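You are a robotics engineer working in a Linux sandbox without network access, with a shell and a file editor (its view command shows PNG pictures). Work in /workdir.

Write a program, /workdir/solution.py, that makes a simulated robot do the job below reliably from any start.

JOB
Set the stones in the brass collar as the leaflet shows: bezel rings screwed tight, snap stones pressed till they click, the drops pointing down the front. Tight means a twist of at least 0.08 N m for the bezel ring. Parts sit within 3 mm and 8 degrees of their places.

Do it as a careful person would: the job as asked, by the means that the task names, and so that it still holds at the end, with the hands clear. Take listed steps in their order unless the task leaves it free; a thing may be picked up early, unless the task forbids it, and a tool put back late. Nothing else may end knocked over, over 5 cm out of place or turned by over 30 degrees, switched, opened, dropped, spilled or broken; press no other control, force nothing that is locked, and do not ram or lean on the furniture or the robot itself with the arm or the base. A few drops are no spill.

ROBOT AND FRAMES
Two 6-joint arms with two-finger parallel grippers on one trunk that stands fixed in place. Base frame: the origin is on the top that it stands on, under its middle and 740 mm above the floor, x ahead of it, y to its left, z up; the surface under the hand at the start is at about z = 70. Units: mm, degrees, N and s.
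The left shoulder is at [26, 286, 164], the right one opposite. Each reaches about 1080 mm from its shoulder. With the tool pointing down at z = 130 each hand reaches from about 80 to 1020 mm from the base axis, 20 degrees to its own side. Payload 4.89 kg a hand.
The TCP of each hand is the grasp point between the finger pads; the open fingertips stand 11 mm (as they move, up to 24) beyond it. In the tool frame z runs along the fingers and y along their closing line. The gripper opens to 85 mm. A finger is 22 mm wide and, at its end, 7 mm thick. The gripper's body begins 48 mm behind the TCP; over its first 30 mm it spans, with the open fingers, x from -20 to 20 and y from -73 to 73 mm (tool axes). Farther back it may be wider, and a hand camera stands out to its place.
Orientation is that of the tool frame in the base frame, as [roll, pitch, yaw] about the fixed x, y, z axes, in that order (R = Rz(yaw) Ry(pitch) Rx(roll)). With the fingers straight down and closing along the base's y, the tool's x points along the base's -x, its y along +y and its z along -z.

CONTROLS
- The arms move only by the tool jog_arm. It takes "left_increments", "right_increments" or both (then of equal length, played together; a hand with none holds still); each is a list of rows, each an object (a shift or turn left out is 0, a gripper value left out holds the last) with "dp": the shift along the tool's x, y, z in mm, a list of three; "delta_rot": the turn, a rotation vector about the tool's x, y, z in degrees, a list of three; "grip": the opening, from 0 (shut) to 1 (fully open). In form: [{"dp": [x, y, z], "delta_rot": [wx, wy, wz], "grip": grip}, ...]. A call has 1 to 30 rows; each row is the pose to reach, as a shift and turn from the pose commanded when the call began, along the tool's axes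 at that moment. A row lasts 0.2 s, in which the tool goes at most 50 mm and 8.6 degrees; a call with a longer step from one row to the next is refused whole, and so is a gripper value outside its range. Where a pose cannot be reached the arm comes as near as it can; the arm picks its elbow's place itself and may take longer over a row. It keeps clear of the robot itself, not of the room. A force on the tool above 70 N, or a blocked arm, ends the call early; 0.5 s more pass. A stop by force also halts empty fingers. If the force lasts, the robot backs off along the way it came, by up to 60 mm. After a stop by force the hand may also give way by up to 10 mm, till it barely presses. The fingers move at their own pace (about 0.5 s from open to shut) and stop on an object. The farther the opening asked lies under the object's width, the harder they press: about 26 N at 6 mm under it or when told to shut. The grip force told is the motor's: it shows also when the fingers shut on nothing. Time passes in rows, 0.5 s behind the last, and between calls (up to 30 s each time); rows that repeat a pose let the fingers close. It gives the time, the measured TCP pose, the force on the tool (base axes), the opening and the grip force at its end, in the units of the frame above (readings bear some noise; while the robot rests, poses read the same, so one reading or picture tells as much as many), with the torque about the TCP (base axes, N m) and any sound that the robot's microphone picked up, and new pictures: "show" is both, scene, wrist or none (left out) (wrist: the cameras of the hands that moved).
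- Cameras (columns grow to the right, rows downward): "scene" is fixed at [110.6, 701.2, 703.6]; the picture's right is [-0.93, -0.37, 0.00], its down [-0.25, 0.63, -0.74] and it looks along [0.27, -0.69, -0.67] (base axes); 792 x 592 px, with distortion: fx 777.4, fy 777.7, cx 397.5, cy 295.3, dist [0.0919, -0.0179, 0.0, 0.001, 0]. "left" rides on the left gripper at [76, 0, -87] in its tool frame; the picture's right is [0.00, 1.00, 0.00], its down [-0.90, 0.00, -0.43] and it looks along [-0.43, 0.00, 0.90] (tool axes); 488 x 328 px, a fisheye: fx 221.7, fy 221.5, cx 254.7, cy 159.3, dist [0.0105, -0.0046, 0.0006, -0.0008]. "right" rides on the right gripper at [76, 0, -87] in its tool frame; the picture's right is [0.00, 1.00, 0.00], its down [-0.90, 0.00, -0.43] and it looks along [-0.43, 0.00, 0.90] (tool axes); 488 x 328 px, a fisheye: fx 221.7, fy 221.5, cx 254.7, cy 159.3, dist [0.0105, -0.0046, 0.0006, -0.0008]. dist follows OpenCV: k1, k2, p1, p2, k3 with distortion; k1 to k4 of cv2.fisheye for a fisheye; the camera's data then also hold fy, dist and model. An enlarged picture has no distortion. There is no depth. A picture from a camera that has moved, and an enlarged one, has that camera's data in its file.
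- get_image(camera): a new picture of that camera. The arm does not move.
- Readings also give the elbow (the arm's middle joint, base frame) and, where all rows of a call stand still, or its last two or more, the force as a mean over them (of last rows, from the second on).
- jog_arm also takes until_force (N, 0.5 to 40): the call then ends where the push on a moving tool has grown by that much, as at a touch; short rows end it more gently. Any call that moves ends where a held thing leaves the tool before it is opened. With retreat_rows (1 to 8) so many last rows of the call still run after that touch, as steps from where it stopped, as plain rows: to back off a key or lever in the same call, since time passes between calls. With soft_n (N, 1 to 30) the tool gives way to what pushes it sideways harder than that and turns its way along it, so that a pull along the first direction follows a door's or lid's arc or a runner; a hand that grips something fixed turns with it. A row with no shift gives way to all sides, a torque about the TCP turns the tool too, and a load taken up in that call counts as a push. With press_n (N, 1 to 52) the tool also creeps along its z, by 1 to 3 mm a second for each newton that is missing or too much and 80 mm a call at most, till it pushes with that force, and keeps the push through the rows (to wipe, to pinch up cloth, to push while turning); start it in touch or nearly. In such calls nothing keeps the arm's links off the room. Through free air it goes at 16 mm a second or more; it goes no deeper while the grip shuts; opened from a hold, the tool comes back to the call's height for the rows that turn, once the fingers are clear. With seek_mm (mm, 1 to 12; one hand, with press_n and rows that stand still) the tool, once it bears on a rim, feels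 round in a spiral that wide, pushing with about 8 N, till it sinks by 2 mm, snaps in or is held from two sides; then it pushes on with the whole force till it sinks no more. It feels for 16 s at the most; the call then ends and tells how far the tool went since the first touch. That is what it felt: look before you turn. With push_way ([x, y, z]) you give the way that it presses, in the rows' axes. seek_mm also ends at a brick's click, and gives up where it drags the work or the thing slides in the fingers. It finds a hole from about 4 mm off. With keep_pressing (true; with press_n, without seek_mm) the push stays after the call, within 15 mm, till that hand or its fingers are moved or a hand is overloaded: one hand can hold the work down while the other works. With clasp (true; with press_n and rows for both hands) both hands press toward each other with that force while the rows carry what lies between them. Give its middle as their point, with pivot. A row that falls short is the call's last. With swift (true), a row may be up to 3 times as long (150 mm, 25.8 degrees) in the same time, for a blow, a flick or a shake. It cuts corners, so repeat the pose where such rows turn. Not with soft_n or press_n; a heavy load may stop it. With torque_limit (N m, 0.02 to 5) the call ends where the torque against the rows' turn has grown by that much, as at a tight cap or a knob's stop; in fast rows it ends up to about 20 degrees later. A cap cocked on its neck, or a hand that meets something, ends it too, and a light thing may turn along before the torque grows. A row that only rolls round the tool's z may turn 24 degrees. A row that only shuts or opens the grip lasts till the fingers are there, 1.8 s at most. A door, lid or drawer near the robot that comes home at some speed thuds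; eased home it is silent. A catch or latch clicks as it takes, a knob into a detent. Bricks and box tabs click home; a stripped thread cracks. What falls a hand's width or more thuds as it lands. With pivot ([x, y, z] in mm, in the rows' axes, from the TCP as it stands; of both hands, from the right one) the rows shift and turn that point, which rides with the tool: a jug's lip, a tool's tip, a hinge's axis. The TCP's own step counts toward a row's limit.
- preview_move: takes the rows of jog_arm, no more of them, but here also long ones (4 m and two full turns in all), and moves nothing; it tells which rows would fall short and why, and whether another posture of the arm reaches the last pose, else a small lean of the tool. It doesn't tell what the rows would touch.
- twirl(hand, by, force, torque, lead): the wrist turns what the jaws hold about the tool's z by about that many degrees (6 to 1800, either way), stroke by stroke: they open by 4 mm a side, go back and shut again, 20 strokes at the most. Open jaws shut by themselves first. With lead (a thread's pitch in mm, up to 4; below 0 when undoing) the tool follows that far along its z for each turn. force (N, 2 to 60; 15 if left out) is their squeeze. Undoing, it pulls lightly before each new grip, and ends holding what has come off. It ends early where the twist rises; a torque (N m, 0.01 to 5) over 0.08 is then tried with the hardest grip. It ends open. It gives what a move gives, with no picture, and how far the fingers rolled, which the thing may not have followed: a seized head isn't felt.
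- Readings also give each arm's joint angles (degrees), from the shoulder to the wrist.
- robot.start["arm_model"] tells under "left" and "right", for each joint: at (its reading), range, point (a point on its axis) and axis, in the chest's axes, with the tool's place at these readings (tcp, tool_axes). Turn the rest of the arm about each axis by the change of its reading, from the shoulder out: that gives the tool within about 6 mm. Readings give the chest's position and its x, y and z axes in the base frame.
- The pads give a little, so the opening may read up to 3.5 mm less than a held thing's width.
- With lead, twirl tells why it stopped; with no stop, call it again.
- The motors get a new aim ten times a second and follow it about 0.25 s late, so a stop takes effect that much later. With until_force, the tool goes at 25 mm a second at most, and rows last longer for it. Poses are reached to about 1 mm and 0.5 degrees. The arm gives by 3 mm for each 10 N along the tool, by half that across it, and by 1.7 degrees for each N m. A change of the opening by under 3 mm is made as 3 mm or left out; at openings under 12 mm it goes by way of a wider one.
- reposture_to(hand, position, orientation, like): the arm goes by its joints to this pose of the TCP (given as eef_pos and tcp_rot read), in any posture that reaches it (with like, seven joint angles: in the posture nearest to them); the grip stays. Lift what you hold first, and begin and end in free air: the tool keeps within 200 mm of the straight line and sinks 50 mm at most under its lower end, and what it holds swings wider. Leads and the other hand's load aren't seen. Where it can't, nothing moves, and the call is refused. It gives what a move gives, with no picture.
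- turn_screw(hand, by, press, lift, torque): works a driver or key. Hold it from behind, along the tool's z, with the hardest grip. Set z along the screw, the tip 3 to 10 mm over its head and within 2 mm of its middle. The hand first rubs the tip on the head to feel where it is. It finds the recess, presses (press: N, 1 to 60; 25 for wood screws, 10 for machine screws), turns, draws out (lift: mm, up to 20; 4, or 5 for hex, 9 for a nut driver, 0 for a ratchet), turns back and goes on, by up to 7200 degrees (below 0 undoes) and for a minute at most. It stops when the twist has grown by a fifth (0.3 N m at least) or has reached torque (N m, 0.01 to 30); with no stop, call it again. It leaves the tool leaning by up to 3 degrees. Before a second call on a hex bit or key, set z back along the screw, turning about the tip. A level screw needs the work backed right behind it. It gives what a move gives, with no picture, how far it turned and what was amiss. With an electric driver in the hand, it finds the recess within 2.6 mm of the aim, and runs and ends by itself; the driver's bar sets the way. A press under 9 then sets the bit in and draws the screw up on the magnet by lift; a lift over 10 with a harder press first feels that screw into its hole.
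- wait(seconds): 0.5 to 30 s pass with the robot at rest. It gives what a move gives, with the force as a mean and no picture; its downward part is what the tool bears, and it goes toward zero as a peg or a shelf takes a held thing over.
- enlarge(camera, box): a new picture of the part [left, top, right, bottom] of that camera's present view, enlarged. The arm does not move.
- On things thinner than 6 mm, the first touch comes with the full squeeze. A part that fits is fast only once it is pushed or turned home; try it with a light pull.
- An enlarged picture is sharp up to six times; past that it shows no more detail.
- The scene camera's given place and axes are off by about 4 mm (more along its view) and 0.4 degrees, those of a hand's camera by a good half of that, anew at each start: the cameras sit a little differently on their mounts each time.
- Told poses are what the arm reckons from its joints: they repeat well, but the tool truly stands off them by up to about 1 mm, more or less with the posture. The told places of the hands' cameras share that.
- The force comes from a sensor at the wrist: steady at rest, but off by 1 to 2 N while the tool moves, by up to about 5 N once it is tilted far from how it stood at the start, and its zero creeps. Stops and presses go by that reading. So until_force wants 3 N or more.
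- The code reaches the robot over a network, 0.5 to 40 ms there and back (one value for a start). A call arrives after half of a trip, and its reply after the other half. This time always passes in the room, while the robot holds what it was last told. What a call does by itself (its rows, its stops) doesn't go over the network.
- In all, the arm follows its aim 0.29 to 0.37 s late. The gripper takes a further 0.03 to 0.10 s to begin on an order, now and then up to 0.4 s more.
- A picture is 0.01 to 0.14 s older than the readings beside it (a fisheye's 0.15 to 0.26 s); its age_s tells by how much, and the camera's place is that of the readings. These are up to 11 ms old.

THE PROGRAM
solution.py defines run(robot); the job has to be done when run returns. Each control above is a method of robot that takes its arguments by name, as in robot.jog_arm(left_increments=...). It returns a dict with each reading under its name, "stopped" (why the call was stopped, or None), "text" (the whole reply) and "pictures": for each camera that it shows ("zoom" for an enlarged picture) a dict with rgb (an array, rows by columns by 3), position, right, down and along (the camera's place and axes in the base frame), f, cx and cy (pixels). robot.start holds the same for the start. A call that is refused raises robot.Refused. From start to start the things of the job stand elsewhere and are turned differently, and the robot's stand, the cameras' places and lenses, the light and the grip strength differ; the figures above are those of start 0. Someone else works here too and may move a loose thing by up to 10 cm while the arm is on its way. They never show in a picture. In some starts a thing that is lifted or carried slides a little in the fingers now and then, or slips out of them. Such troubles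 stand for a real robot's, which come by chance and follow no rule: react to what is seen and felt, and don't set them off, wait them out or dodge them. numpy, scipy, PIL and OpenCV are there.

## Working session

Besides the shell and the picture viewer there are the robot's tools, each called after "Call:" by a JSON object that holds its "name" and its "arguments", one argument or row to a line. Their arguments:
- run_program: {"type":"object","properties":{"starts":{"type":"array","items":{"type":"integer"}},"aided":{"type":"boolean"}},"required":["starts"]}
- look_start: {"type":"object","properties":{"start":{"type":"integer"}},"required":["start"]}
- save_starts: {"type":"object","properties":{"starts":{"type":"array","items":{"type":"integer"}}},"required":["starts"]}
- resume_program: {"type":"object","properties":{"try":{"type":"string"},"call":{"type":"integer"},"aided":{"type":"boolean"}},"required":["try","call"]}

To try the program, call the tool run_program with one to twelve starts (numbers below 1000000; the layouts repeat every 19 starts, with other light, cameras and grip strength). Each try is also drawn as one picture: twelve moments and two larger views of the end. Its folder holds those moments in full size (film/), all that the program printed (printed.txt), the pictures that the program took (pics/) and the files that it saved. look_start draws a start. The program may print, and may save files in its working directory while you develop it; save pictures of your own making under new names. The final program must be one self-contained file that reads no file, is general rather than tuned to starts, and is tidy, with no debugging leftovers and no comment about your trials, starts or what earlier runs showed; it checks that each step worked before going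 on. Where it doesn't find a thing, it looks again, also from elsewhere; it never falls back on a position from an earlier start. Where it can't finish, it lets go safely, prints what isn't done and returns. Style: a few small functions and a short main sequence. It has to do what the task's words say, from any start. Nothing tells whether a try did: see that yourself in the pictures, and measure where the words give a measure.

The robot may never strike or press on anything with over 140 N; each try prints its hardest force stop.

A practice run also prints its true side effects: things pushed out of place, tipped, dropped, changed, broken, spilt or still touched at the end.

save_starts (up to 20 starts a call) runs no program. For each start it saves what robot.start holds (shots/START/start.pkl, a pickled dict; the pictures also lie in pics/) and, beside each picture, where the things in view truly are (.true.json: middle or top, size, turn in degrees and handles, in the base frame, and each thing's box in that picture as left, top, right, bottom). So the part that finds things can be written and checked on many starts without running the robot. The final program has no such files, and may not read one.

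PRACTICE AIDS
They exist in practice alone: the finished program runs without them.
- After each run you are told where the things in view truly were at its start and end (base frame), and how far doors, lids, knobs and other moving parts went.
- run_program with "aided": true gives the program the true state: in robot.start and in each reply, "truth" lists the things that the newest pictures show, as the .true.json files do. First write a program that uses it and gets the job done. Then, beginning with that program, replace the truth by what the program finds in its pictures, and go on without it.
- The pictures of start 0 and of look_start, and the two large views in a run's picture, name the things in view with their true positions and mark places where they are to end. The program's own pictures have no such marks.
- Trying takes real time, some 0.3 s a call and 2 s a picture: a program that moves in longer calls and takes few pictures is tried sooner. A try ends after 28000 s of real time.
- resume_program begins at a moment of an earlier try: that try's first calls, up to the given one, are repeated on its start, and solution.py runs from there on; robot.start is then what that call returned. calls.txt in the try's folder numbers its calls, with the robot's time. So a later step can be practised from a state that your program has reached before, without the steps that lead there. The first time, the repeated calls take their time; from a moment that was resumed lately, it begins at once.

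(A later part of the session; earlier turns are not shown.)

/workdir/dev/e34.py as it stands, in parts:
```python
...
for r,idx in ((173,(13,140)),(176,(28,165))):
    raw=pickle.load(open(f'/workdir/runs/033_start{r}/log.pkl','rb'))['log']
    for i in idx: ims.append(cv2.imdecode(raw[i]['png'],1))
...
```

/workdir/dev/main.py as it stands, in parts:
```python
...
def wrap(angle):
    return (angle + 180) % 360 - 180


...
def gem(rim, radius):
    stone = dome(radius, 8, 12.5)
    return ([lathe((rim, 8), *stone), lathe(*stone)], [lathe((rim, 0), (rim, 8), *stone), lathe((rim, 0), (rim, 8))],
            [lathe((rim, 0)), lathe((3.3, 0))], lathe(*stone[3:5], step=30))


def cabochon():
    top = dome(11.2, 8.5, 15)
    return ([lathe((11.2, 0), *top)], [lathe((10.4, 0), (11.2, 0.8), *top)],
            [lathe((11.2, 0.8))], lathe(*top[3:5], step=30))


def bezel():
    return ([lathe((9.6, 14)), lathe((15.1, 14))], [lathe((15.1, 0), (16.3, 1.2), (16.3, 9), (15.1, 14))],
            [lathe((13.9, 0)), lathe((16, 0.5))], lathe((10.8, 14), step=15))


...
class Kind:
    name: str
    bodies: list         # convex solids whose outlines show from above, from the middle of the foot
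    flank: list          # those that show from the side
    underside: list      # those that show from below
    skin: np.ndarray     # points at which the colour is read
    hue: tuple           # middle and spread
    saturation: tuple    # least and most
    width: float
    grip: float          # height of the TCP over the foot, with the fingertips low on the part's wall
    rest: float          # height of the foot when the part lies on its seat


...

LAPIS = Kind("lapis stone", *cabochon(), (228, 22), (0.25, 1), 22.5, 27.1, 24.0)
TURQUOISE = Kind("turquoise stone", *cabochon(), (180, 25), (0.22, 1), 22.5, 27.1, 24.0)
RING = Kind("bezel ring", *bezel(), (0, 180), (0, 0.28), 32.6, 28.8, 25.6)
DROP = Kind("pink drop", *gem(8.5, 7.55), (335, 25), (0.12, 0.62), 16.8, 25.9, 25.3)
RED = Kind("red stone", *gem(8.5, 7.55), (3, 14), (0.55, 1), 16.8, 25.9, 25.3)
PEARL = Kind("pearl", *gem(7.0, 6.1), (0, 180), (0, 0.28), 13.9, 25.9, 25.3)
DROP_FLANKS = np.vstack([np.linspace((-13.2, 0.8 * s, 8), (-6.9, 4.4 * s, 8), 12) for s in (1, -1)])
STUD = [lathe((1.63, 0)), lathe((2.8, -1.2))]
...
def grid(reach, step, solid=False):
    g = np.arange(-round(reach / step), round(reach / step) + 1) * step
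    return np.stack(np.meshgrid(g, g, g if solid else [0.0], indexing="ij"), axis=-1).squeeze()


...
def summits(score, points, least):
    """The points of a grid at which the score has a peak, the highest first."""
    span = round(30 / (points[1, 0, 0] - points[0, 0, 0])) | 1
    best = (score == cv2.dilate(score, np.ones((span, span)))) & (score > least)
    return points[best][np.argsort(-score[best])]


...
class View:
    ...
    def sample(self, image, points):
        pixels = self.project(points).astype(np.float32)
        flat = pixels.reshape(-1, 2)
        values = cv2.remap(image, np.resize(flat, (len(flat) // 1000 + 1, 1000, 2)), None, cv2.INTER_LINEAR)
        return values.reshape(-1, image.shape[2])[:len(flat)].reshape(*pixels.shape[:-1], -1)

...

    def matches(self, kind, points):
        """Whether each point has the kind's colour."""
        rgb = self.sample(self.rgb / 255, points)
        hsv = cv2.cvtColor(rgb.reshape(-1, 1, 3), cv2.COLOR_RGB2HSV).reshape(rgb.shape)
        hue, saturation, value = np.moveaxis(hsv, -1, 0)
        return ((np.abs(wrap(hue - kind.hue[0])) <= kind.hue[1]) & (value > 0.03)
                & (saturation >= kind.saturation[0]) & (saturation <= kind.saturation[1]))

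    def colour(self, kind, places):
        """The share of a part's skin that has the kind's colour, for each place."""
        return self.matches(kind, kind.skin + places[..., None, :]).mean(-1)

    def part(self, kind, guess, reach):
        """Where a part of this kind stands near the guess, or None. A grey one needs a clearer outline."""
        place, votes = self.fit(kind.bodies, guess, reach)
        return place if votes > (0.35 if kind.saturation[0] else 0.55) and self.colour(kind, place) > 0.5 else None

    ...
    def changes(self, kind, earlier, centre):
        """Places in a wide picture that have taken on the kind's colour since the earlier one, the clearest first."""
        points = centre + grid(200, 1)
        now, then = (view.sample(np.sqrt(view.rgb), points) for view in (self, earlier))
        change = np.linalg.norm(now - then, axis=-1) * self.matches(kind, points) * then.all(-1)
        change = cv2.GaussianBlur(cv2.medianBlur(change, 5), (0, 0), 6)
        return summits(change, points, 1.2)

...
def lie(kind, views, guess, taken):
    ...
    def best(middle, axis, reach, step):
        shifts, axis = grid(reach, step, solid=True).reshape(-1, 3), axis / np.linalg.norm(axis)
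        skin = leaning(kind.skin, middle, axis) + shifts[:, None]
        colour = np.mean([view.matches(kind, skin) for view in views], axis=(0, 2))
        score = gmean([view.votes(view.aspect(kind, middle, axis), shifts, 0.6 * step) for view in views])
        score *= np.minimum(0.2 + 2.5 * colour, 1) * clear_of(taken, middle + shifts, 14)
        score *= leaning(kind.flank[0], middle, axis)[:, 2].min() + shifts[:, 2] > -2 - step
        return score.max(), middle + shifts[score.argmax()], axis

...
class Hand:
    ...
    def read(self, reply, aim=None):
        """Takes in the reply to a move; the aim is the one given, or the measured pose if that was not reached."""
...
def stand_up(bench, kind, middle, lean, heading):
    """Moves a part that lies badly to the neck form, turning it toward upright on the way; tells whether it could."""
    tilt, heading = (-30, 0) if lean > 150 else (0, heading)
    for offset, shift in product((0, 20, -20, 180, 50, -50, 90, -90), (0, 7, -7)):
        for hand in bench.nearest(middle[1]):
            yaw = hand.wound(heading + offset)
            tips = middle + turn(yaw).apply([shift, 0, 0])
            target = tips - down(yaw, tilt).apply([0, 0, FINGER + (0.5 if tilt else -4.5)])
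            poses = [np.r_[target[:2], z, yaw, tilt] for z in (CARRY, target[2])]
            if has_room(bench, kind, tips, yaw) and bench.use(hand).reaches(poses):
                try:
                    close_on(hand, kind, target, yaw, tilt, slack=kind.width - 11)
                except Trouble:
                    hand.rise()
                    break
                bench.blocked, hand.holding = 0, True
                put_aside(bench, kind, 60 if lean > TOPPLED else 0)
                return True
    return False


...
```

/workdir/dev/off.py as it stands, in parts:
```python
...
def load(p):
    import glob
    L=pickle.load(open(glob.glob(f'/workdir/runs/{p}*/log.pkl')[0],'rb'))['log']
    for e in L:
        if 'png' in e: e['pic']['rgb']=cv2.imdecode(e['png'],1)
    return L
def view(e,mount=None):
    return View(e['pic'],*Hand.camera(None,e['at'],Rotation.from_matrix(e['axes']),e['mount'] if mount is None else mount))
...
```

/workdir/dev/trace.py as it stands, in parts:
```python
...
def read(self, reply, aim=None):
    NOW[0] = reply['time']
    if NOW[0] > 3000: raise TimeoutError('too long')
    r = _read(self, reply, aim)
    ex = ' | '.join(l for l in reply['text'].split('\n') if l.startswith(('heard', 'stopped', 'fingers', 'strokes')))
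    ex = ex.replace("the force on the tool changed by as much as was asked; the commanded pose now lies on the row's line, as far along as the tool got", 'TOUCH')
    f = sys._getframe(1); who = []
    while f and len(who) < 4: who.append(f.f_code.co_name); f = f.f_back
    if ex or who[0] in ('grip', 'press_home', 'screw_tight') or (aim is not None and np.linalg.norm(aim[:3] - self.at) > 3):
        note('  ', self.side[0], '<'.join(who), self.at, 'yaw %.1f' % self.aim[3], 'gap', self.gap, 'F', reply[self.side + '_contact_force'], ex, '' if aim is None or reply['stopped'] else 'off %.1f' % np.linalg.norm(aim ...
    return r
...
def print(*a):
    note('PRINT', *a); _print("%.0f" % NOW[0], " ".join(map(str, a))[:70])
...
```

View /workdir/pics/a.png

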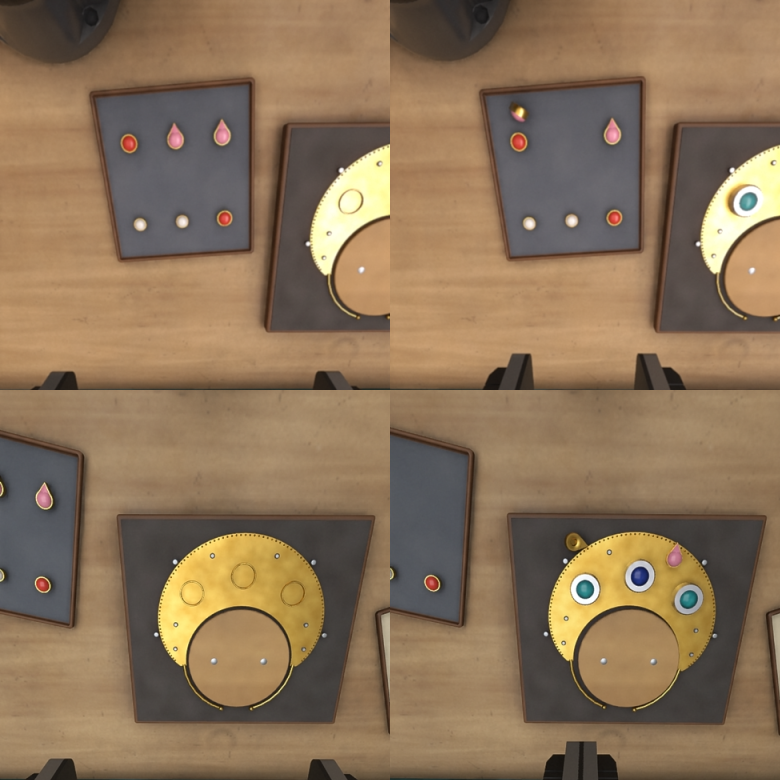

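```bash
cd /workdir && grep -H -i -E "slid|slip|left the tool|leaves|lost" runs/*/printed.txt | grep -v DROPPED | cut -c1-170; echo; grep -l -i -E "slid in" runs/*/trace.txt | wc -l; grep -H -E "held thing|left the|slipped" runs/*/trace.txt | cut -c1-260 | head -20
```

```text
runs/022_start140/printed.txt:115 middle lapis stone: stopped in row 4 (left hand): the held thing left the tool; the commanded pose is now the measured one
runs/022_start147/printed.txt:254 middle bezel ring: stopped in row 3 (left hand): the held thing left the tool; the commanded pose is now the measured one
runs/023_start144/printed.txt:{'at': [-91.87, -19.85, 0.0, 119.79, 99.86, 90.05, -91.85], 'range': [[-170.0, 170.0], [-95.0, 112.0], [0.0, 0.0], [2.0, 164.0], [-66.0, 273
runs/025_start144/printed.txt:481 right bezel ring: it has slid in the fingers
runs/025_start159/printed.txt:215 right turquoise stone: stopped in row 13 (left hand): the held thing left the tool; the commanded pose is now the measured one
runs/029_start167/printed.txt:2204 right bezel ring: it has slid in the fingers
runs/030_start12/printed.txt:180 left turquoise stone: stopped in row 2 (left hand): the held thing left the tool; the commanded pose is now the measured one
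runs/030_start15/printed.txt:137 middle lapis stone: it has slid in the fingers
runs/031_start168/printed.txt:1403 left bezel ring: stopped in row 5 (right hand): the held thing left the tool; the commanded pose is now the measured one
runs/032_start166/printed.txt:1400 middle bezel ring: it has slid in the fingers
runs/032_start169/printed.txt:1008 middle bezel ring: it has slid in the fingers
runs/032_start171/printed.txt:1517 left bezel ring: it has slid in the fingers
runs/034_start187/printed.txt:645 left bezel ring: it has slid in the fingers

7
runs/018_start117/trace.txt:  81.2    l move<go<lower_onto<set_part [248.3 -50.5  75.5] yaw -0.3 gap 0.0 F [0.3, 0.7, -0.7] stopped in row 2 (left hand): the held thing left the tool; the commanded pose is now the measured one 
runs/022_start140/trace.txt: 114.8    l move<go<pick_up<w [403.7 248.1  76.2] yaw 0.0 gap 0.0 F [0.3, 0.4, 0.0] stopped in row 4 (left hand): the held thing left the tool; the commanded pose is now the measured one 
runs/022_start140/trace.txt: 114.8 PRINT middle lapis stone: stopped in row 4 (left hand): the held thing left the tool; the commanded pose is now the measured one
runs/022_start147/trace.txt: 254.5    l move<go<pick_up<w [339.  280.5  63.3] yaw 0.0 gap 0.0 F [-0.3, 0.2, -0.4] stopped in row 3 (left hand): the held thing left the tool; the commanded pose is now the measured one 
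runs/022_start147/trace.txt: 254.5 PRINT middle bezel ring: stopped in row 3 (left hand): the held thing left the tool; the commanded pose is now the measured one
runs/025_start159/trace.txt: 215.1    l move<go<lower_onto<set_part [ 301.3 -105.9   76.3] yaw 0.0 gap 0.0 F [-0.3, 0.6, -0.1] stopped in row 13 (left hand): the held thing left the tool; the commanded pose is now the measured one 
runs/025_start159/trace.txt: 215.1 PRINT right turquoise stone: stopped in row 13 (left hand): the held thing left the tool; the commanded pose is now the measured one
runs/028_start140/trace.txt: 432.7    l move<_run<run<<module> [378.4  62.  105.4] yaw 78.5 gap 0.0 F [1.4, -1.5, -3.1] stopped in row 13 (left hand): the held thing left the tool; the commanded pose is now the measured one 
runs/029_start165/trace.txt:1416.1    l grip<close_on<stand_up<fetch [344.8 143.9  35.2] yaw 0.1 gap 0.0 F [0.3, 0.4, -1.3] stopped in row 3 (left hand): the held thing left the tool; the commanded pose is now the measured one 
runs/029_start165/trace.txt:3965.6    r move<touch<touch<put_aside [ 355.2 -102.4   75.4] yaw -89.8 gap 0.0 F [-0.1, 1.2, 2.5] stopped in row 1 (right hand): the held thing left the tool; the commanded pose is now the measured one 
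runs/030_start12/trace.txt: 180.5    l move<go<lower_onto<set_part [266.2  55.8  76. ] yaw -0.3 gap 0.0 F [0.2, 0.3, 0.1] stopped in row 2 (left hand): the held thing left the tool; the commanded pose is now the measured one 
runs/030_start12/trace.txt: 180.5 PRINT left turquoise stone: stopped in row 2 (left hand): the held thing left the tool; the commanded pose is now the measured one
runs/031_start168/trace.txt: 716.4    l move<put_aside<stand_up<fetch [230.5  17.4  76.1] yaw 35.0 gap 0.0 F [-0.2, 0.7, -0.5] stopped in row 10 (left hand): the held thing left the tool; the commanded pose is now the measured one 
runs/031_start168/trace.txt:1403.4    r move<go<lower_onto<lower_onto [302.8   5.5  76.4] yaw 0.2 gap 0.0 F [0.8, 0.7, -0.1] stopped in row 5 (right hand): the held thing left the tool; the commanded pose is now the measured one 
runs/031_start168/trace.txt:1403.4 PRINT left bezel ring: stopped in row 5 (right hand): the held thing left the tool; the commanded pose is now the measured one
runs/031_start170/trace.txt: 349.7    l move<rise<stand_up<fetch [269.9   4.7  75.4] yaw -144.3 gap 31.6 F [0.4, -0.6, 0.5] stopped in row 3 (left hand): the held thing left the tool; the commanded pose is now the measured one 
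runs/031_start182/trace.txt: 854.4    r move<rise<stand_up<fetch [170.3 -45.4  74.5] yaw 198.6 gap 31.3 F [1.1, -0.3, -0.9] stopped in row 3 (right hand): the held thing left the tool; the commanded pose is now the measured one 
runs/032_start171/trace.txt: 266.4    r move<rise<put_aside<stand_up [340.5 -88.3  76. ] yaw 0.1 gap 0.0 F [-0.7, -0.4, -0.9] stopped in row 3 (right hand): the held thing left the tool; the commanded pose is now the measured one 
runs/034_start184/trace.txt: 525.3    r grip<close_on<stand_up<fetch [ 393.1 -142.    52.6] yaw -0.1 gap 0.0 F [1.5, -0.1, -0.7] stopped in row 3 (right hand): the held thing left the tool; the commanded pose is now the measured one 
```

```bash
cd /workdir/dev && python3 - <<'E'
s=open('main.py').read()
def rep(a,b):
    global s
    assert s.count(a)==1,(a,s.count(a))
    s=s.replace(a,b)
rep('''    hue: tuple           # middle and spread
    saturation: tuple    # least and most
''','''    colours: list        # of its top and, if that differs, of its back: hue, spread, least and most saturation
''')
rep('''LAPIS = Kind("lapis stone", *cabochon(), (228, 22), (0.25, 1), 22.5, 27.1, 24.0)
TURQUOISE = Kind("turquoise stone", *cabochon(), (180, 25), (0.22, 1), 22.5, 27.1, 24.0)
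RING = Kind("bezel ring", *bezel(), (0, 180), (0, 0.28), 32.6, 28.8, 25.6)
DROP = Kind("pink drop", *gem(8.5, 7.55), (335, 25), (0.12, 0.62), 16.8, 25.9, 25.3)
RED = Kind("red stone", *gem(8.5, 7.55), (3, 14), (0.55, 1), 16.8, 25.9, 25.3)
PEARL = Kind("pearl", *gem(7.0, 6.1), (0, 180), (0, 0.28), 13.9, 25.9, 25.3)
''','''GREY, BRASS = (0, 180, 0, 0.28), (42, 16, 0.4, 1)
LAPIS = Kind("lapis stone", *cabochon(), [(228, 22, 0.25, 1)], 22.5, 27.1, 24.0)
TURQUOISE = Kind("turquoise stone", *cabochon(), [(180, 25, 0.22, 1)], 22.5, 27.1, 24.0)
RING = Kind("bezel ring", *bezel(), [GREY], 32.6, 28.8, 25.6)
DROP = Kind("pink drop", *gem(8.5, 7.55), [(335, 25, 0.12, 0.62), BRASS], 16.8, 25.9, 25.3)
RED = Kind("red stone", *gem(8.5, 7.55), [(3, 14, 0.55, 1), BRASS], 16.8, 25.9, 25.3)
PEARL = Kind("pearl", *gem(7.0, 6.1), [GREY, BRASS], 13.9, 25.9, 25.3)
''')
rep('''    def matches(self, kind, points):
        """Whether each point has the kind's colour."""
''','''    def matches(self, colours, points):
        """Whether each point has one of the colours."""
''')
rep('''        return ((np.abs(wrap(hue - kind.hue[0])) <= kind.hue[1]) & (value > 0.03)
                & (saturation >= kind.saturation[0]) & (saturation <= kind.saturation[1]))
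''','''        return np.any([(np.abs(wrap(hue - tone)) <= spread) & (saturation >= least) & (saturation <= most)
                       for tone, spread, least, most in colours], axis=0) & (value > 0.03)
''')
rep("return self.matches(kind, kind.skin + places[..., None, :]).mean(-1)","return self.matches(kind.colours[:1], kind.skin + places[..., None, :]).mean(-1)")
rep("(0.35 if kind.saturation[0] else 0.55)","(0.55 if GREY in kind.colours else 0.35)")
rep("self.matches(kind, points) * then.all(-1)","self.matches(kind.colours, points) * then.all(-1)")
rep("view.matches(kind, skin)","view.matches(kind.colours, skin)")
rep("taken on the kind's colour since","taken on the kind's colours since")
rep("(0.5 if tilt else -4.5)","(2 if tilt else -4.5)")
open('main.py','w').write(s)
E
awk 'length>120{print FILENAME": "FNR": "length}' main.py
cat > e35.py <<'E'
from off import *
for r,idx,st in ((173,(13,140),(300,-280)),(176,(28,165),(300,0))):
    raw=pickle.load(open(f'/workdir/runs/033_start{r}/log.pkl','rb'))['log']
    a,b=[view(dict(raw[i],pic=dict(raw[i]['pic'],rgb=cv2.imdecode(raw[i]['png'],1)))) for i in idx]
    for k in (DROP,RED,PEARL):
        c=np.r_[st,4]; P=b.changes(k,a,c)
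        points = c + grid(200, 1)
        now, then = (v.sample(np.sqrt(v.rgb), points) for v in (b,a))
        ch = np.linalg.norm(now - then, axis=-1) * b.matches(k.colours, points) * then.all(-1)
        ch = cv2.GaussianBlur(cv2.medianBlur(ch, 5), (0, 0), 6)
        print(r,k.name,[(p[:2].tolist(),round(float(ch[int(p[0]-c[0]+200),int(p[1]-c[1]+200)]),2)) for p in summits(ch,points,0.6)[:10]])
E
python3 e35.py
```

```text
173 pink drop [([500.0, -203.0], 3.22), ([263.0, -111.0], 2.75), ([178.0, -350.0], 2.15), ([500.0, -160.0], 1.66), ([500.0, -403.0], 1.56), ([486.0, -359.0], 1.48), ([367.0, -107.0], 0.61)]
173 red stone [([500.0, -203.0], 3.22), ([263.0, -111.0], 2.75), ([177.0, -349.0], 1.66), ([500.0, -160.0], 1.66), ([500.0, -403.0], 1.56), ([486.0, -359.0], 1.48), ([367.0, -107.0], 0.61)]
173 pearl [([500.0, -381.0], 6.1), ([500.0, -182.0], 5.13), ([203.0, -300.0], 4.22), ([264.0, -110.0], 3.34), ([177.0, -348.0], 2.64), ([280.0, -80.0], 1.59), ([369.0, -106.0], 1.01), ([308.0, -86.0], 0.79)]
176 pink drop [([218.0, -13.0], 3.37), ([500.0, 28.0], 3.36), ([231.0, 98.0], 2.71), ([500.0, -45.0], 2.14), ([360.0, 121.0], 1.85), ([355.0, -21.0], 1.62), ([399.0, 0.0], 1.53), ([328.0, 114.0], 1.33), ([416.0, 69.0], 1.15), ([306.0, -27.0], 1.01)]
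176 red stone [([218.0, -13.0], 3.37), ([500.0, 28.0], 3.36), ([500.0, -45.0], 2.14), ([360.0, 121.0], 1.85), ([355.0, -21.0], 1.62), ([399.0, 0.0], 1.53), ([328.0, 114.0], 1.33), ([416.0, 69.0], 1.15), ([306.0, -27.0], 1.01), ([252.0, 128.0], 0.97)]
176 pearl [([500.0, 5.0], 5.89), ([500.0, -19.0], 5.83), ([175.0, -162.0], 4.75), ([355.0, -19.0], 3.66), ([218.0, -12.0], 3.63), ([257.0, 6.0], 3.39), ([262.0, 53.0], 3.26), ([281.0, 107.0], 2.92), ([263.0, 122.0], 2.86), ([391.0, -6.0], 2.08)]
```

```bash
cd /workdir && cat > /tmp/cfg.py <<'E'
TILTS, SEED = (0, 0, 0, 30, 50), 4
class Pick:
    def __contains__(self, i): return i in self.seats
DROP_SEATS = Pick()
_prepare = prepare
def prepare(bench):
    r = random.Random(int(bench.hand.robot.start['left_eef_pos'][0] * 10) + SEED)
    DROP_SEATS.seats = [r.randrange(0, 2), r.randrange(2, 4), r.randrange(4, 6)]
    _prepare(bench)
SEATS = SEATS[6:]
TRIES = 8
E
sed -i 's/NOW\[0\] > 3000/NOW[0] > 2500/' dev/trace.py
cat dev/main.py dev/trace.py dev/drop.py /tmp/cfg.py > solution.py
```

```text
(no output)
```

Call:
{"name": "run_program", "arguments": {
  "starts": [191,192,193,194,195,196],
  "aided": true
}}

```text
start 191: the program ran to its end; ended at 2521 s after 1639 calls; force stops 4, the hardest at 70 N; side effects: none; picture: runs/035_start191/film.png
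truly, at the start (base frame, mm): turquoise stone middle [169.0, 170.0, 12.0], turned -93.0 degrees; lapis stone middle [230.0, 267.0, 12.0], turned -93.0 degrees; turquoise stone middle [172.0, 220.0, 12.0], turned -93.0 degrees; bezel ring middle [286.0, 269.0, 11.0], turned -93.0 degrees; bezel ring middle [283.0, 214.0, 11.0], turned -93.0 degrees; bezel ring middle [279.0, 159.0, 11.0], turned -93.0 degrees; pink drop snap stone middle [241.0, -244.0, 10.0], turned -90.0 degrees; pink drop snap stone middle [240.0, -294.0, 10.0], turned -90.0 degrees; red snap stone middle [244.0, -344.0, 10.0], turned -90.0 degrees; red snap stone middle [329.0, -244.0, 10.0], turned -90.0 degrees; pearl snap stone middle [329.0, -294.0, 10.0], turned -90.0 degrees; pearl snap stone middle [329.0, -344.0, 10.0], turned -90.0 degrees; leaflet middle [632.0, -59.0, 203.0], turned -90.0 degrees; setting tray middle [284.0, -294.0, 5.0], turned -90.0 degrees; leaflet middle [873.0, -50.0, 203.0], turned 90.0 degrees; brass collar middle [310.0, -50.0, 25.0], turned -90.0 degrees
truly, at the end (base frame, mm): turquoise stone middle [169.0, 170.0, 12.0], turned -93.0 degrees; lapis stone middle [230.0, 267.0, 12.0], turned -93.0 degrees; turquoise stone middle [172.0, 220.0, 12.0], turned -93.0 degrees; bezel ring middle [286.0, 269.0, 11.0], turned -93.0 degrees; bezel ring middle [283.0, 214.0, 11.0], turned -93.0 degrees; bezel ring middle [279.0, 159.0, 11.0], turned -93.0 degrees; pink drop snap stone middle [225.0, -84.0, 30.0], turned -90.0 degrees; pink drop snap stone middle [225.0, -16.0, 30.0], turned -90.0 degrees; red snap stone middle [349.0, -319.0, 12.0], turned -88.0 degrees; red snap stone middle [302.0, 25.0, 30.0], turned -91.0 degrees; pearl snap stone middle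 [361.0, -309.0, 10.0], turned -79.0 degrees; pearl snap stone middle [369.0, -359.0, 10.0], turned -71.0 degrees; setting tray middle [330.0, -308.0, 5.0], turned -76.0 degrees; brass collar middle [310.0, -50.0, 25.0], turned -90.0 degrees; leaflet middle [632.0, -59.0, 203.0], turned -90.0 degrees
148 left pink drop: DROPPED at [ 235.32 -135.34   72.97] tilt 0
212 left pink drop: stopped in row 9 (right hand): the force on the tool c
267 left pink drop: stopped in row 9 (right hand): the force on the tool c
333 left pink drop: it points the wrong way in the fingers
1179 right red stone: DROPPED at [ 265.79 -311.93   78.43] tilt 30
1786 right red stone: none is to be seen within reach
2520 Traceback (most recent call last):
  File "solution.py", line 954, in 
sim 2520 s, real 1936 s, 136 pictures

start 192: the program ran to its end; ended at 2135 s after 1314 calls; force stops 0; side effects: none; picture: runs/035_start192/film.png
truly, at the start (base frame, mm): turquoise stone middle [233.0, 170.0, 12.0], turned -63.0 degrees; lapis stone middle [237.0, 284.0, 12.0], turned -63.0 degrees; turquoise stone middle [211.0, 215.0, 12.0], turned -63.0 degrees; bezel ring middle [285.0, 314.0, 11.0], turned -63.0 degrees; bezel ring middle [310.0, 265.0, 11.0], turned -63.0 degrees; bezel ring middle [335.0, 216.0, 11.0], turned -63.0 degrees; pink drop snap stone middle [198.0, -251.0, 10.0], turned -86.0 degrees; pink drop snap stone middle [201.0, -301.0, 10.0], turned -86.0 degrees; red snap stone middle [208.0, -350.0, 10.0], turned -86.0 degrees; red snap stone middle [286.0, -245.0, 10.0], turned -86.0 degrees; pearl snap stone middle [289.0, -295.0, 10.0], turned -86.0 degrees; pearl snap stone middle [293.0, -345.0, 10.0], turned -86.0 degrees; leaflet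 middle [635.0, -123.0, 203.0], turned -89.0 degrees; leaflet middle [873.0, -50.0, 203.0], turned 90.0 degrees
truly, at the end (base frame, mm): turquoise stone middle [233.0, 170.0, 12.0], turned -63.0 degrees; lapis stone middle [237.0, 284.0, 12.0], turned -63.0 degrees; turquoise stone middle [211.0, 215.0, 12.0], turned -63.0 degrees; bezel ring middle [285.0, 314.0, 11.0], turned -63.0 degrees; bezel ring middle [310.0, 265.0, 11.0], turned -63.0 degrees; bezel ring middle [335.0, 216.0, 11.0], turned -63.0 degrees; pink drop snap stone middle [296.0, -68.0, 35.0], turned -11.0 degrees; pink drop snap stone middle [225.0, -16.0, 30.0], turned -91.0 degrees; red snap stone middle [209.0, -354.0, 10.0], turned -85.0 degrees; red snap stone middle [286.0, -248.0, 10.0], turned -85.0 degrees; pearl snap stone middle [290.0, -298.0, 10.0], turned -85.0 degrees; pearl snap stone middle [294.0, -347.0, 10.0], turned -85.0 degrees
231 right pink drop: DROPPED at [ 207.55 -212.71   80.92] tilt 0
643 right pink drop: it lay badly and has been set down anew
1180 right pink drop: none is to be seen within reach
1651 right pink drop: none is to be seen within reach
1768 right pink drop: none is to be seen within reach
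1874 right pink drop: none is to be seen within reach
1987 right pink drop: none is to be seen within reach
2127 right pink drop: none is to be seen within reach
2130 Stopped: giving up on the right pink drop
2135 Not done: right pink drop
2135 Not done: left red stone
2135 Not done: right red stone
2135 Not done: left pearl
2135 Not done: right pearl
sim 2135 s, real 1619 s, 144 pictures

start 193: the program ran to its end; ended at 2501 s after 1591 calls; force stops 0; side effects: none; picture: runs/035_start193/film.png
truly, at the start (base frame, mm): turquoise stone middle [326.0, 163.0, 12.0], turned -86.0 degrees; lapis stone middle [373.0, 267.0, 12.0], turned -86.0 degrees; turquoise stone middle [322.0, 213.0, 12.0], turned -86.0 degrees; bezel ring middle [429.0, 276.0, 11.0], turned -86.0 degrees; bezel ring middle [433.0, 221.0, 11.0], turned -86.0 degrees; bezel ring middle [437.0, 166.0, 11.0], turned -86.0 degrees; pink drop snap stone middle [201.0, -290.0, 10.0], turned -95.0 degrees; pink drop snap stone middle [196.0, -340.0, 10.0], turned -95.0 degrees; red snap stone middle [196.0, -390.0, 10.0], turned -95.0 degrees; red snap stone middle [289.0, -298.0, 10.0], turned -95.0 degrees; pearl snap stone middle [285.0, -347.0, 10.0], turned -95.0 degrees; pearl snap stone middle [280.0, -397.0, 10.0], turned -95.0 degrees; leaflet middle [634.0, -22.0, 203.0], turned -90.0 degrees; amethyst stone middle [381.0, 167.0, 12.0], turned -86.0 degrees; stone tray middle [377.0, 217.0, 5.0], turned -86.0 degrees; jade stone middle [318.0, 262.0, 12.0], turned -86.0 degrees
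truly, at the end (base frame, mm): turquoise stone middle [326.0, 163.0, 12.0], turned -86.0 degrees; lapis stone middle [373.0, 267.0, 12.0], turned -86.0 degrees; turquoise stone middle [322.0, 213.0, 12.0], turned -86.0 degrees; bezel ring middle [429.0, 276.0, 11.0], turned -86.0 degrees; bezel ring middle [433.0, 221.0, 11.0], turned -86.0 degrees; bezel ring middle [437.0, 166.0, 11.0], turned -86.0 degrees; pink drop snap stone middle [224.0, -15.0, 30.0], turned -91.0 degrees; pink drop snap stone middle [204.0, -338.0, 10.0], turned 50.0 degrees; red snap stone middle [196.0, -390.0, 10.0], turned -95.0 degrees; red snap stone middle [289.0, -298.0, 10.0], turned -95.0 degrees; pearl snap stone middle [285.0, -348.0, 10.0], turned -95.0 degrees; pearl snap stone middle [280.0, -397.0, 10.0], turned -95.0 degrees; brass collar middle [308.0, -50.0, 25.0], turned -90.0 degrees; leaflet middle [634.0, -22.0, 203.0], turned -90.0 degrees; amethyst stone middle [381.0, 167.0, 12.0], turned -86.0 degrees; setting tray middle [240.0, -344.0, 5.0], turned -95.0 degrees
224 right pink drop: DROPPED at [ 201.16 -332.45   75.93] tilt 0
309 right pink drop: none is to be seen within reach
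392 right pink drop: none is to be seen within reach
2185 right pink drop: none is to be seen within reach
2501 Traceback (most recent call last):
  File "solution.py", line 954, in 
sim 2501 s, real 1755 s, 122 pictures

start 194: the program ran to its end; ended at 2500 s after 1508 calls; force stops 0; side effects: none; picture: runs/035_start194/film.png
truly, at the start (base frame, mm): turquoise stone middle [169.0, 189.0, 12.0], turned -83.0 degrees; lapis stone middle [212.0, 294.0, 12.0], turned -83.0 degrees; turquoise stone middle [164.0, 238.0, 12.0], turned -83.0 degrees; bezel ring middle [267.0, 306.0, 11.0], turned -83.0 degrees; bezel ring middle [274.0, 251.0, 11.0], turned -83.0 degrees; bezel ring middle [280.0, 197.0, 11.0], turned -83.0 degrees; pink drop snap stone middle [297.0, -275.0, 10.0], turned -110.0 degrees; pink drop snap stone middle [280.0, -322.0, 10.0], turned -110.0 degrees; red snap stone middle [267.0, -371.0, 10.0], turned -110.0 degrees; red snap stone middle [381.0, -305.0, 10.0], turned -110.0 degrees; pearl snap stone middle [364.0, -352.0, 10.0], turned -110.0 degrees; pearl snap stone middle [347.0, -400.0, 10.0], turned -110.0 degrees; leaflet middle [640.0, -51.0, 203.0], turned -90.0 degrees; setting tray middle [322.0, -337.0, 5.0], turned -110.0 degrees; leaflet middle [873.0, -50.0, 203.0], turned 90.0 degrees; amethyst stone middle [224.0, 195.0, 12.0], turned -83.0 degrees
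truly, at the end (base frame, mm): turquoise stone middle [170.0, 189.0, 12.0], turned -83.0 degrees; lapis stone middle [213.0, 294.0, 12.0], turned -83.0 degrees; turquoise stone middle [164.0, 238.0, 12.0], turned -83.0 degrees; bezel ring middle [268.0, 306.0, 11.0], turned -83.0 degrees; bezel ring middle [275.0, 251.0, 11.0], turned -83.0 degrees; bezel ring middle [283.0, 196.0, 11.0], turned -83.0 degrees; pink drop snap stone middle [227.0, -84.0, 30.0], turned -86.0 degrees; pink drop snap stone middle [227.0, -15.0, 30.0], turned -89.0 degrees; red snap stone middle [303.0, -125.0, 30.0], turned -111.0 degrees; red snap stone middle [303.0, 26.0, 30.0], turned 176.0 degrees; pearl snap stone middle [325.0, -13.0, 35.0], turned -19.0 degrees; pearl snap stone middle [347.0, -400.0, 10.0], turned -110.0 degrees; setting tray middle [322.0, -337.0, 5.0], turned -110.0 degrees; brass collar middle [311.0, -49.0, 25.0], turned -90.0 degrees; leaflet middle [640.0, -51.0, 203.0], turned -90.0 degrees
149 left pink drop: DROPPED at [ 285.03 -220.51   83.96] tilt 50
532 right pink drop: it lay badly and has been set down anew
621 right pink drop: it lay badly and has been set down anew
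714 right pink drop: it lay badly and has been set down anew
874 left red stone: DROPPED at [324.42 -66.46  81.9 ] tilt 0
1215 left pearl: DROPPED at [338.49 -52.87  82.47] tilt 30
2131 left pearl: it lay badly and has been set down anew
2500 Traceback (most recent call last):
  File "solution.py", line 954, in 
sim 2500 s, real 2005 s, 153 pictures

start 195: the program ran to its end; ended at 2501 s after 1615 calls; force stops 2, the hardest at 256 N; side effects: none; picture: runs/035_start195/film.png
truly, at the start (base frame, mm): turquoise stone middle [312.0, 258.0, 12.0], turned -71.0 degrees; lapis stone middle [331.0, 371.0, 12.0], turned -71.0 degrees; turquoise stone middle [296.0, 305.0, 12.0], turned -71.0 degrees; bezel ring middle [383.0, 394.0, 11.0], turned -71.0 degrees; bezel ring middle [401.0, 342.0, 11.0], turned -71.0 degrees; bezel ring middle [418.0, 290.0, 11.0], turned -71.0 degrees; pink drop snap stone middle [173.0, -159.0, 10.0], turned -102.0 degrees; pink drop snap stone middle [163.0, -208.0, 10.0], turned -102.0 degrees; red snap stone middle [156.0, -257.0, 10.0], turned -102.0 degrees; red snap stone middle [260.0, -178.0, 10.0], turned -102.0 degrees; pearl snap stone middle [249.0, -226.0, 10.0], turned -102.0 degrees; pearl snap stone middle [239.0, -275.0, 10.0], turned -102.0 degrees; leaflet middle [635.0, 48.0, 203.0], turned -91.0 degrees; leaflet middle [873.0, 50.0, 203.0], turned 90.0 degrees; stone tray middle [348.0, 323.0, 5.0], turned -71.0 degrees; amethyst stone middle [364.0, 276.0, 12.0], turned -71.0 degrees
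truly, at the end (base frame, mm): turquoise stone middle [313.0, 258.0, 12.0], turned -71.0 degrees; lapis stone middle [332.0, 371.0, 12.0], turned -71.0 degrees; turquoise stone middle [296.0, 306.0, 12.0], turned -71.0 degrees; bezel ring middle [383.0, 394.0, 11.0], turned -71.0 degrees; bezel ring middle [401.0, 342.0, 11.0], turned -71.0 degrees; bezel ring middle [419.0, 290.0, 11.0], turned -71.0 degrees; pink drop snap stone middle [224.0, 16.0, 30.0], turned -90.0 degrees; pink drop snap stone middle [224.0, 85.0, 30.0], turned -92.0 degrees; red snap stone middle [300.0, -25.0, 30.0], turned -106.0 degrees; red snap stone middle [301.0, 125.0, 30.0], turned -102.0 degrees; pearl snap stone middle [329.0, 126.0, 30.0], turned -13.0 degrees; pearl snap stone middle [301.0, -10.0, 31.0], turned 95.0 degrees; setting tray middle [224.0, -202.0, 5.0], turned -103.0 degrees
146 left pink drop: DROPPED at [223.01  58.13  75.61] tilt 0
210 left pink drop: the hand did not get where it was sent
498 right red stone: DROPPED at [ 227.54 -141.19   75.15] tilt 0
1015 left pearl: DROPPED at [305.45   1.75  72.41] tilt 0
2501 Traceback (most recent call last):
  File "solution.py", line 954, in 
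sim 2501 s, real 2106 s, 164 pictures

start 196: the program ran to its end; ended at 2501 s after 1735 calls; force stops 0; side effects: none; picture: runs/035_start196/film.png
truly, at the start (base frame, mm): turquoise stone middle [228.0, 311.0, 12.0], turned -114.0 degrees; lapis stone middle [319.0, 380.0, 12.0], turned -114.0 degrees; turquoise stone middle [249.0, 356.0, 12.0], turned -114.0 degrees; bezel ring middle [373.0, 361.0, 11.0], turned -114.0 degrees; bezel ring middle [350.0, 311.0, 11.0], turned -114.0 degrees; bezel ring middle [328.0, 261.0, 11.0], turned -114.0 degrees; pink drop snap stone middle [171.0, -152.0, 10.0], turned -105.0 degrees; pink drop snap stone middle [158.0, -201.0, 10.0], turned -105.0 degrees; red snap stone middle [149.0, -250.0, 10.0], turned -105.0 degrees; red snap stone middle [257.0, -175.0, 10.0], turned -105.0 degrees; pearl snap stone middle [244.0, -223.0, 10.0], turned -105.0 degrees; pearl snap stone middle [231.0, -272.0, 10.0], turned -105.0 degrees; leaflet middle [642.0, 50.0, 203.0], turned -90.0 degrees; jade stone middle [269.0, 402.0, 12.0], turned -114.0 degrees; stone tray middle [299.0, 334.0, 5.0], turned -114.0 degrees; leaflet middle [873.0, 50.0, 203.0], turned 90.0 degrees
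truly, at the end (base frame, mm): turquoise stone middle [228.0, 311.0, 12.0], turned -114.0 degrees; lapis stone middle [319.0, 380.0, 12.0], turned -114.0 degrees; turquoise stone middle [249.0, 356.0, 12.0], turned -114.0 degrees; bezel ring middle [373.0, 361.0, 11.0], turned -114.0 degrees; bezel ring middle [350.0, 311.0, 11.0], turned -114.0 degrees; bezel ring middle [328.0, 261.0, 11.0], turned -114.0 degrees; pink drop snap stone middle [409.0, -18.0, 27.0], turned 70.0 degrees; pink drop snap stone middle [225.0, 84.0, 30.0], turned -89.0 degrees; red snap stone middle [149.0, -252.0, 10.0], turned -104.0 degrees; red snap stone middle [256.0, -176.0, 10.0], turned -104.0 degrees; pearl snap stone middle [244.0, -224.0, 10.0], turned -104.0 degrees; pearl snap stone middle [232.0, -273.0, 10.0], turned -104.0 degrees; brass collar middle [309.0, 50.0, 25.0], turned -90.0 degrees; leaflet middle [642.0, 50.0, 203.0], turned -90.0 degrees; amethyst stone middle [279.0, 288.0, 12.0], turned -114.0 degrees; stone tray middle [299.0, 334.0, 5.0], turned -114.0 degrees
207 right pink drop: DROPPED at [ 188.43 -109.3    83.87] tilt 30
476 right pink drop: it lay badly and has been set down anew
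994 right pink drop: none is to be seen within reach
2300 right pink drop: none is to be seen within reach
2501 Traceback (most recent call last):
  File "solution.py", line 954, in 
sim 2501 s, real 1893 s, 131 pictures
```

```bash
cd /workdir; for r in 195 191; do echo "== $r"; grep -n "stopped" runs/035_start$r/trace.txt | grep -v TOUCH | grep -v PRINT | cut -c1-330; done
```

```text
== 195
206: 607.6    r grip<close_on<stand_up<fetch [ 219.5 -178.4   40.2] yaw -53.8 gap 0.0 F [-0.5, -1.5, 0.3] stopped in row 1 (right hand): the force on the tool passed its limit at 91 N (the readings are from after the stop); the commanded pose is now the measured one 
213: 637.0    r grip<close_on<stand_up<fetch [ 215.4 -172.4   39.7] yaw -53.9 gap 0.0 F [-1.6, -2.5, 4.5] stopped in row 1 (right hand): the force on the tool passed its limit at 256 N (the readings are from after the stop); the commanded pose is now the measured one 
234: 743.7    r grip<close_on<stand_up<fetch [ 224.2 -182.3   40. ] yaw -23.9 gap 0.0 F [0.4, -0.3, 1.4] stopped in row 3 (right hand): the held thing left the tool; the commanded pose is now the measured one 
== 191
160: 583.4    r grip<close_on<stand_up<fetch [ 244.5 -247.5   39.7] yaw -74.5 gap 0.0 F [-1.7, -0.7, 5.3] stopped in row 1 (right hand): the force on the tool passed its limit at 70 N (the readings are from after the stop); the commanded pose is now the measured one 
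165: 605.2    r grip<close_on<stand_up<fetch [ 242.2 -241.1   39.7] yaw -54.2 gap 0.0 F [-0.7, 0.1, 3.3] stopped in row 1 (right hand): the force on the tool passed its limit at 70 N (the readings are from after the stop); the commanded pose is now the measured one 
216: 846.6    r grip<close_on<stand_up<fetch [ 246.3 -235.6   39.7] yaw -124.1 gap 0.0 F [0.5, 1.8, 4.8] stopped in row 1 (right hand): the force on the tool passed its limit at 70 N (the readings are from after the stop); the commanded pose is now the measured one 
227: 891.1    r grip<close_on<stand_up<fetch [ 235.3 -243.4   39.6] yaw 16.3 gap 0.0 F [-0.4, -0.3, 3.3] stopped in row 1 (right hand): the force on the tool passed its limit at 70 N (the readings are from after the stop); the commanded pose is now the measured one 
470:    if self.read(self.robot.jog_arm(**self.rows([*leg, leg[-1]]), **options), leg[-1])["stopped"]:
```

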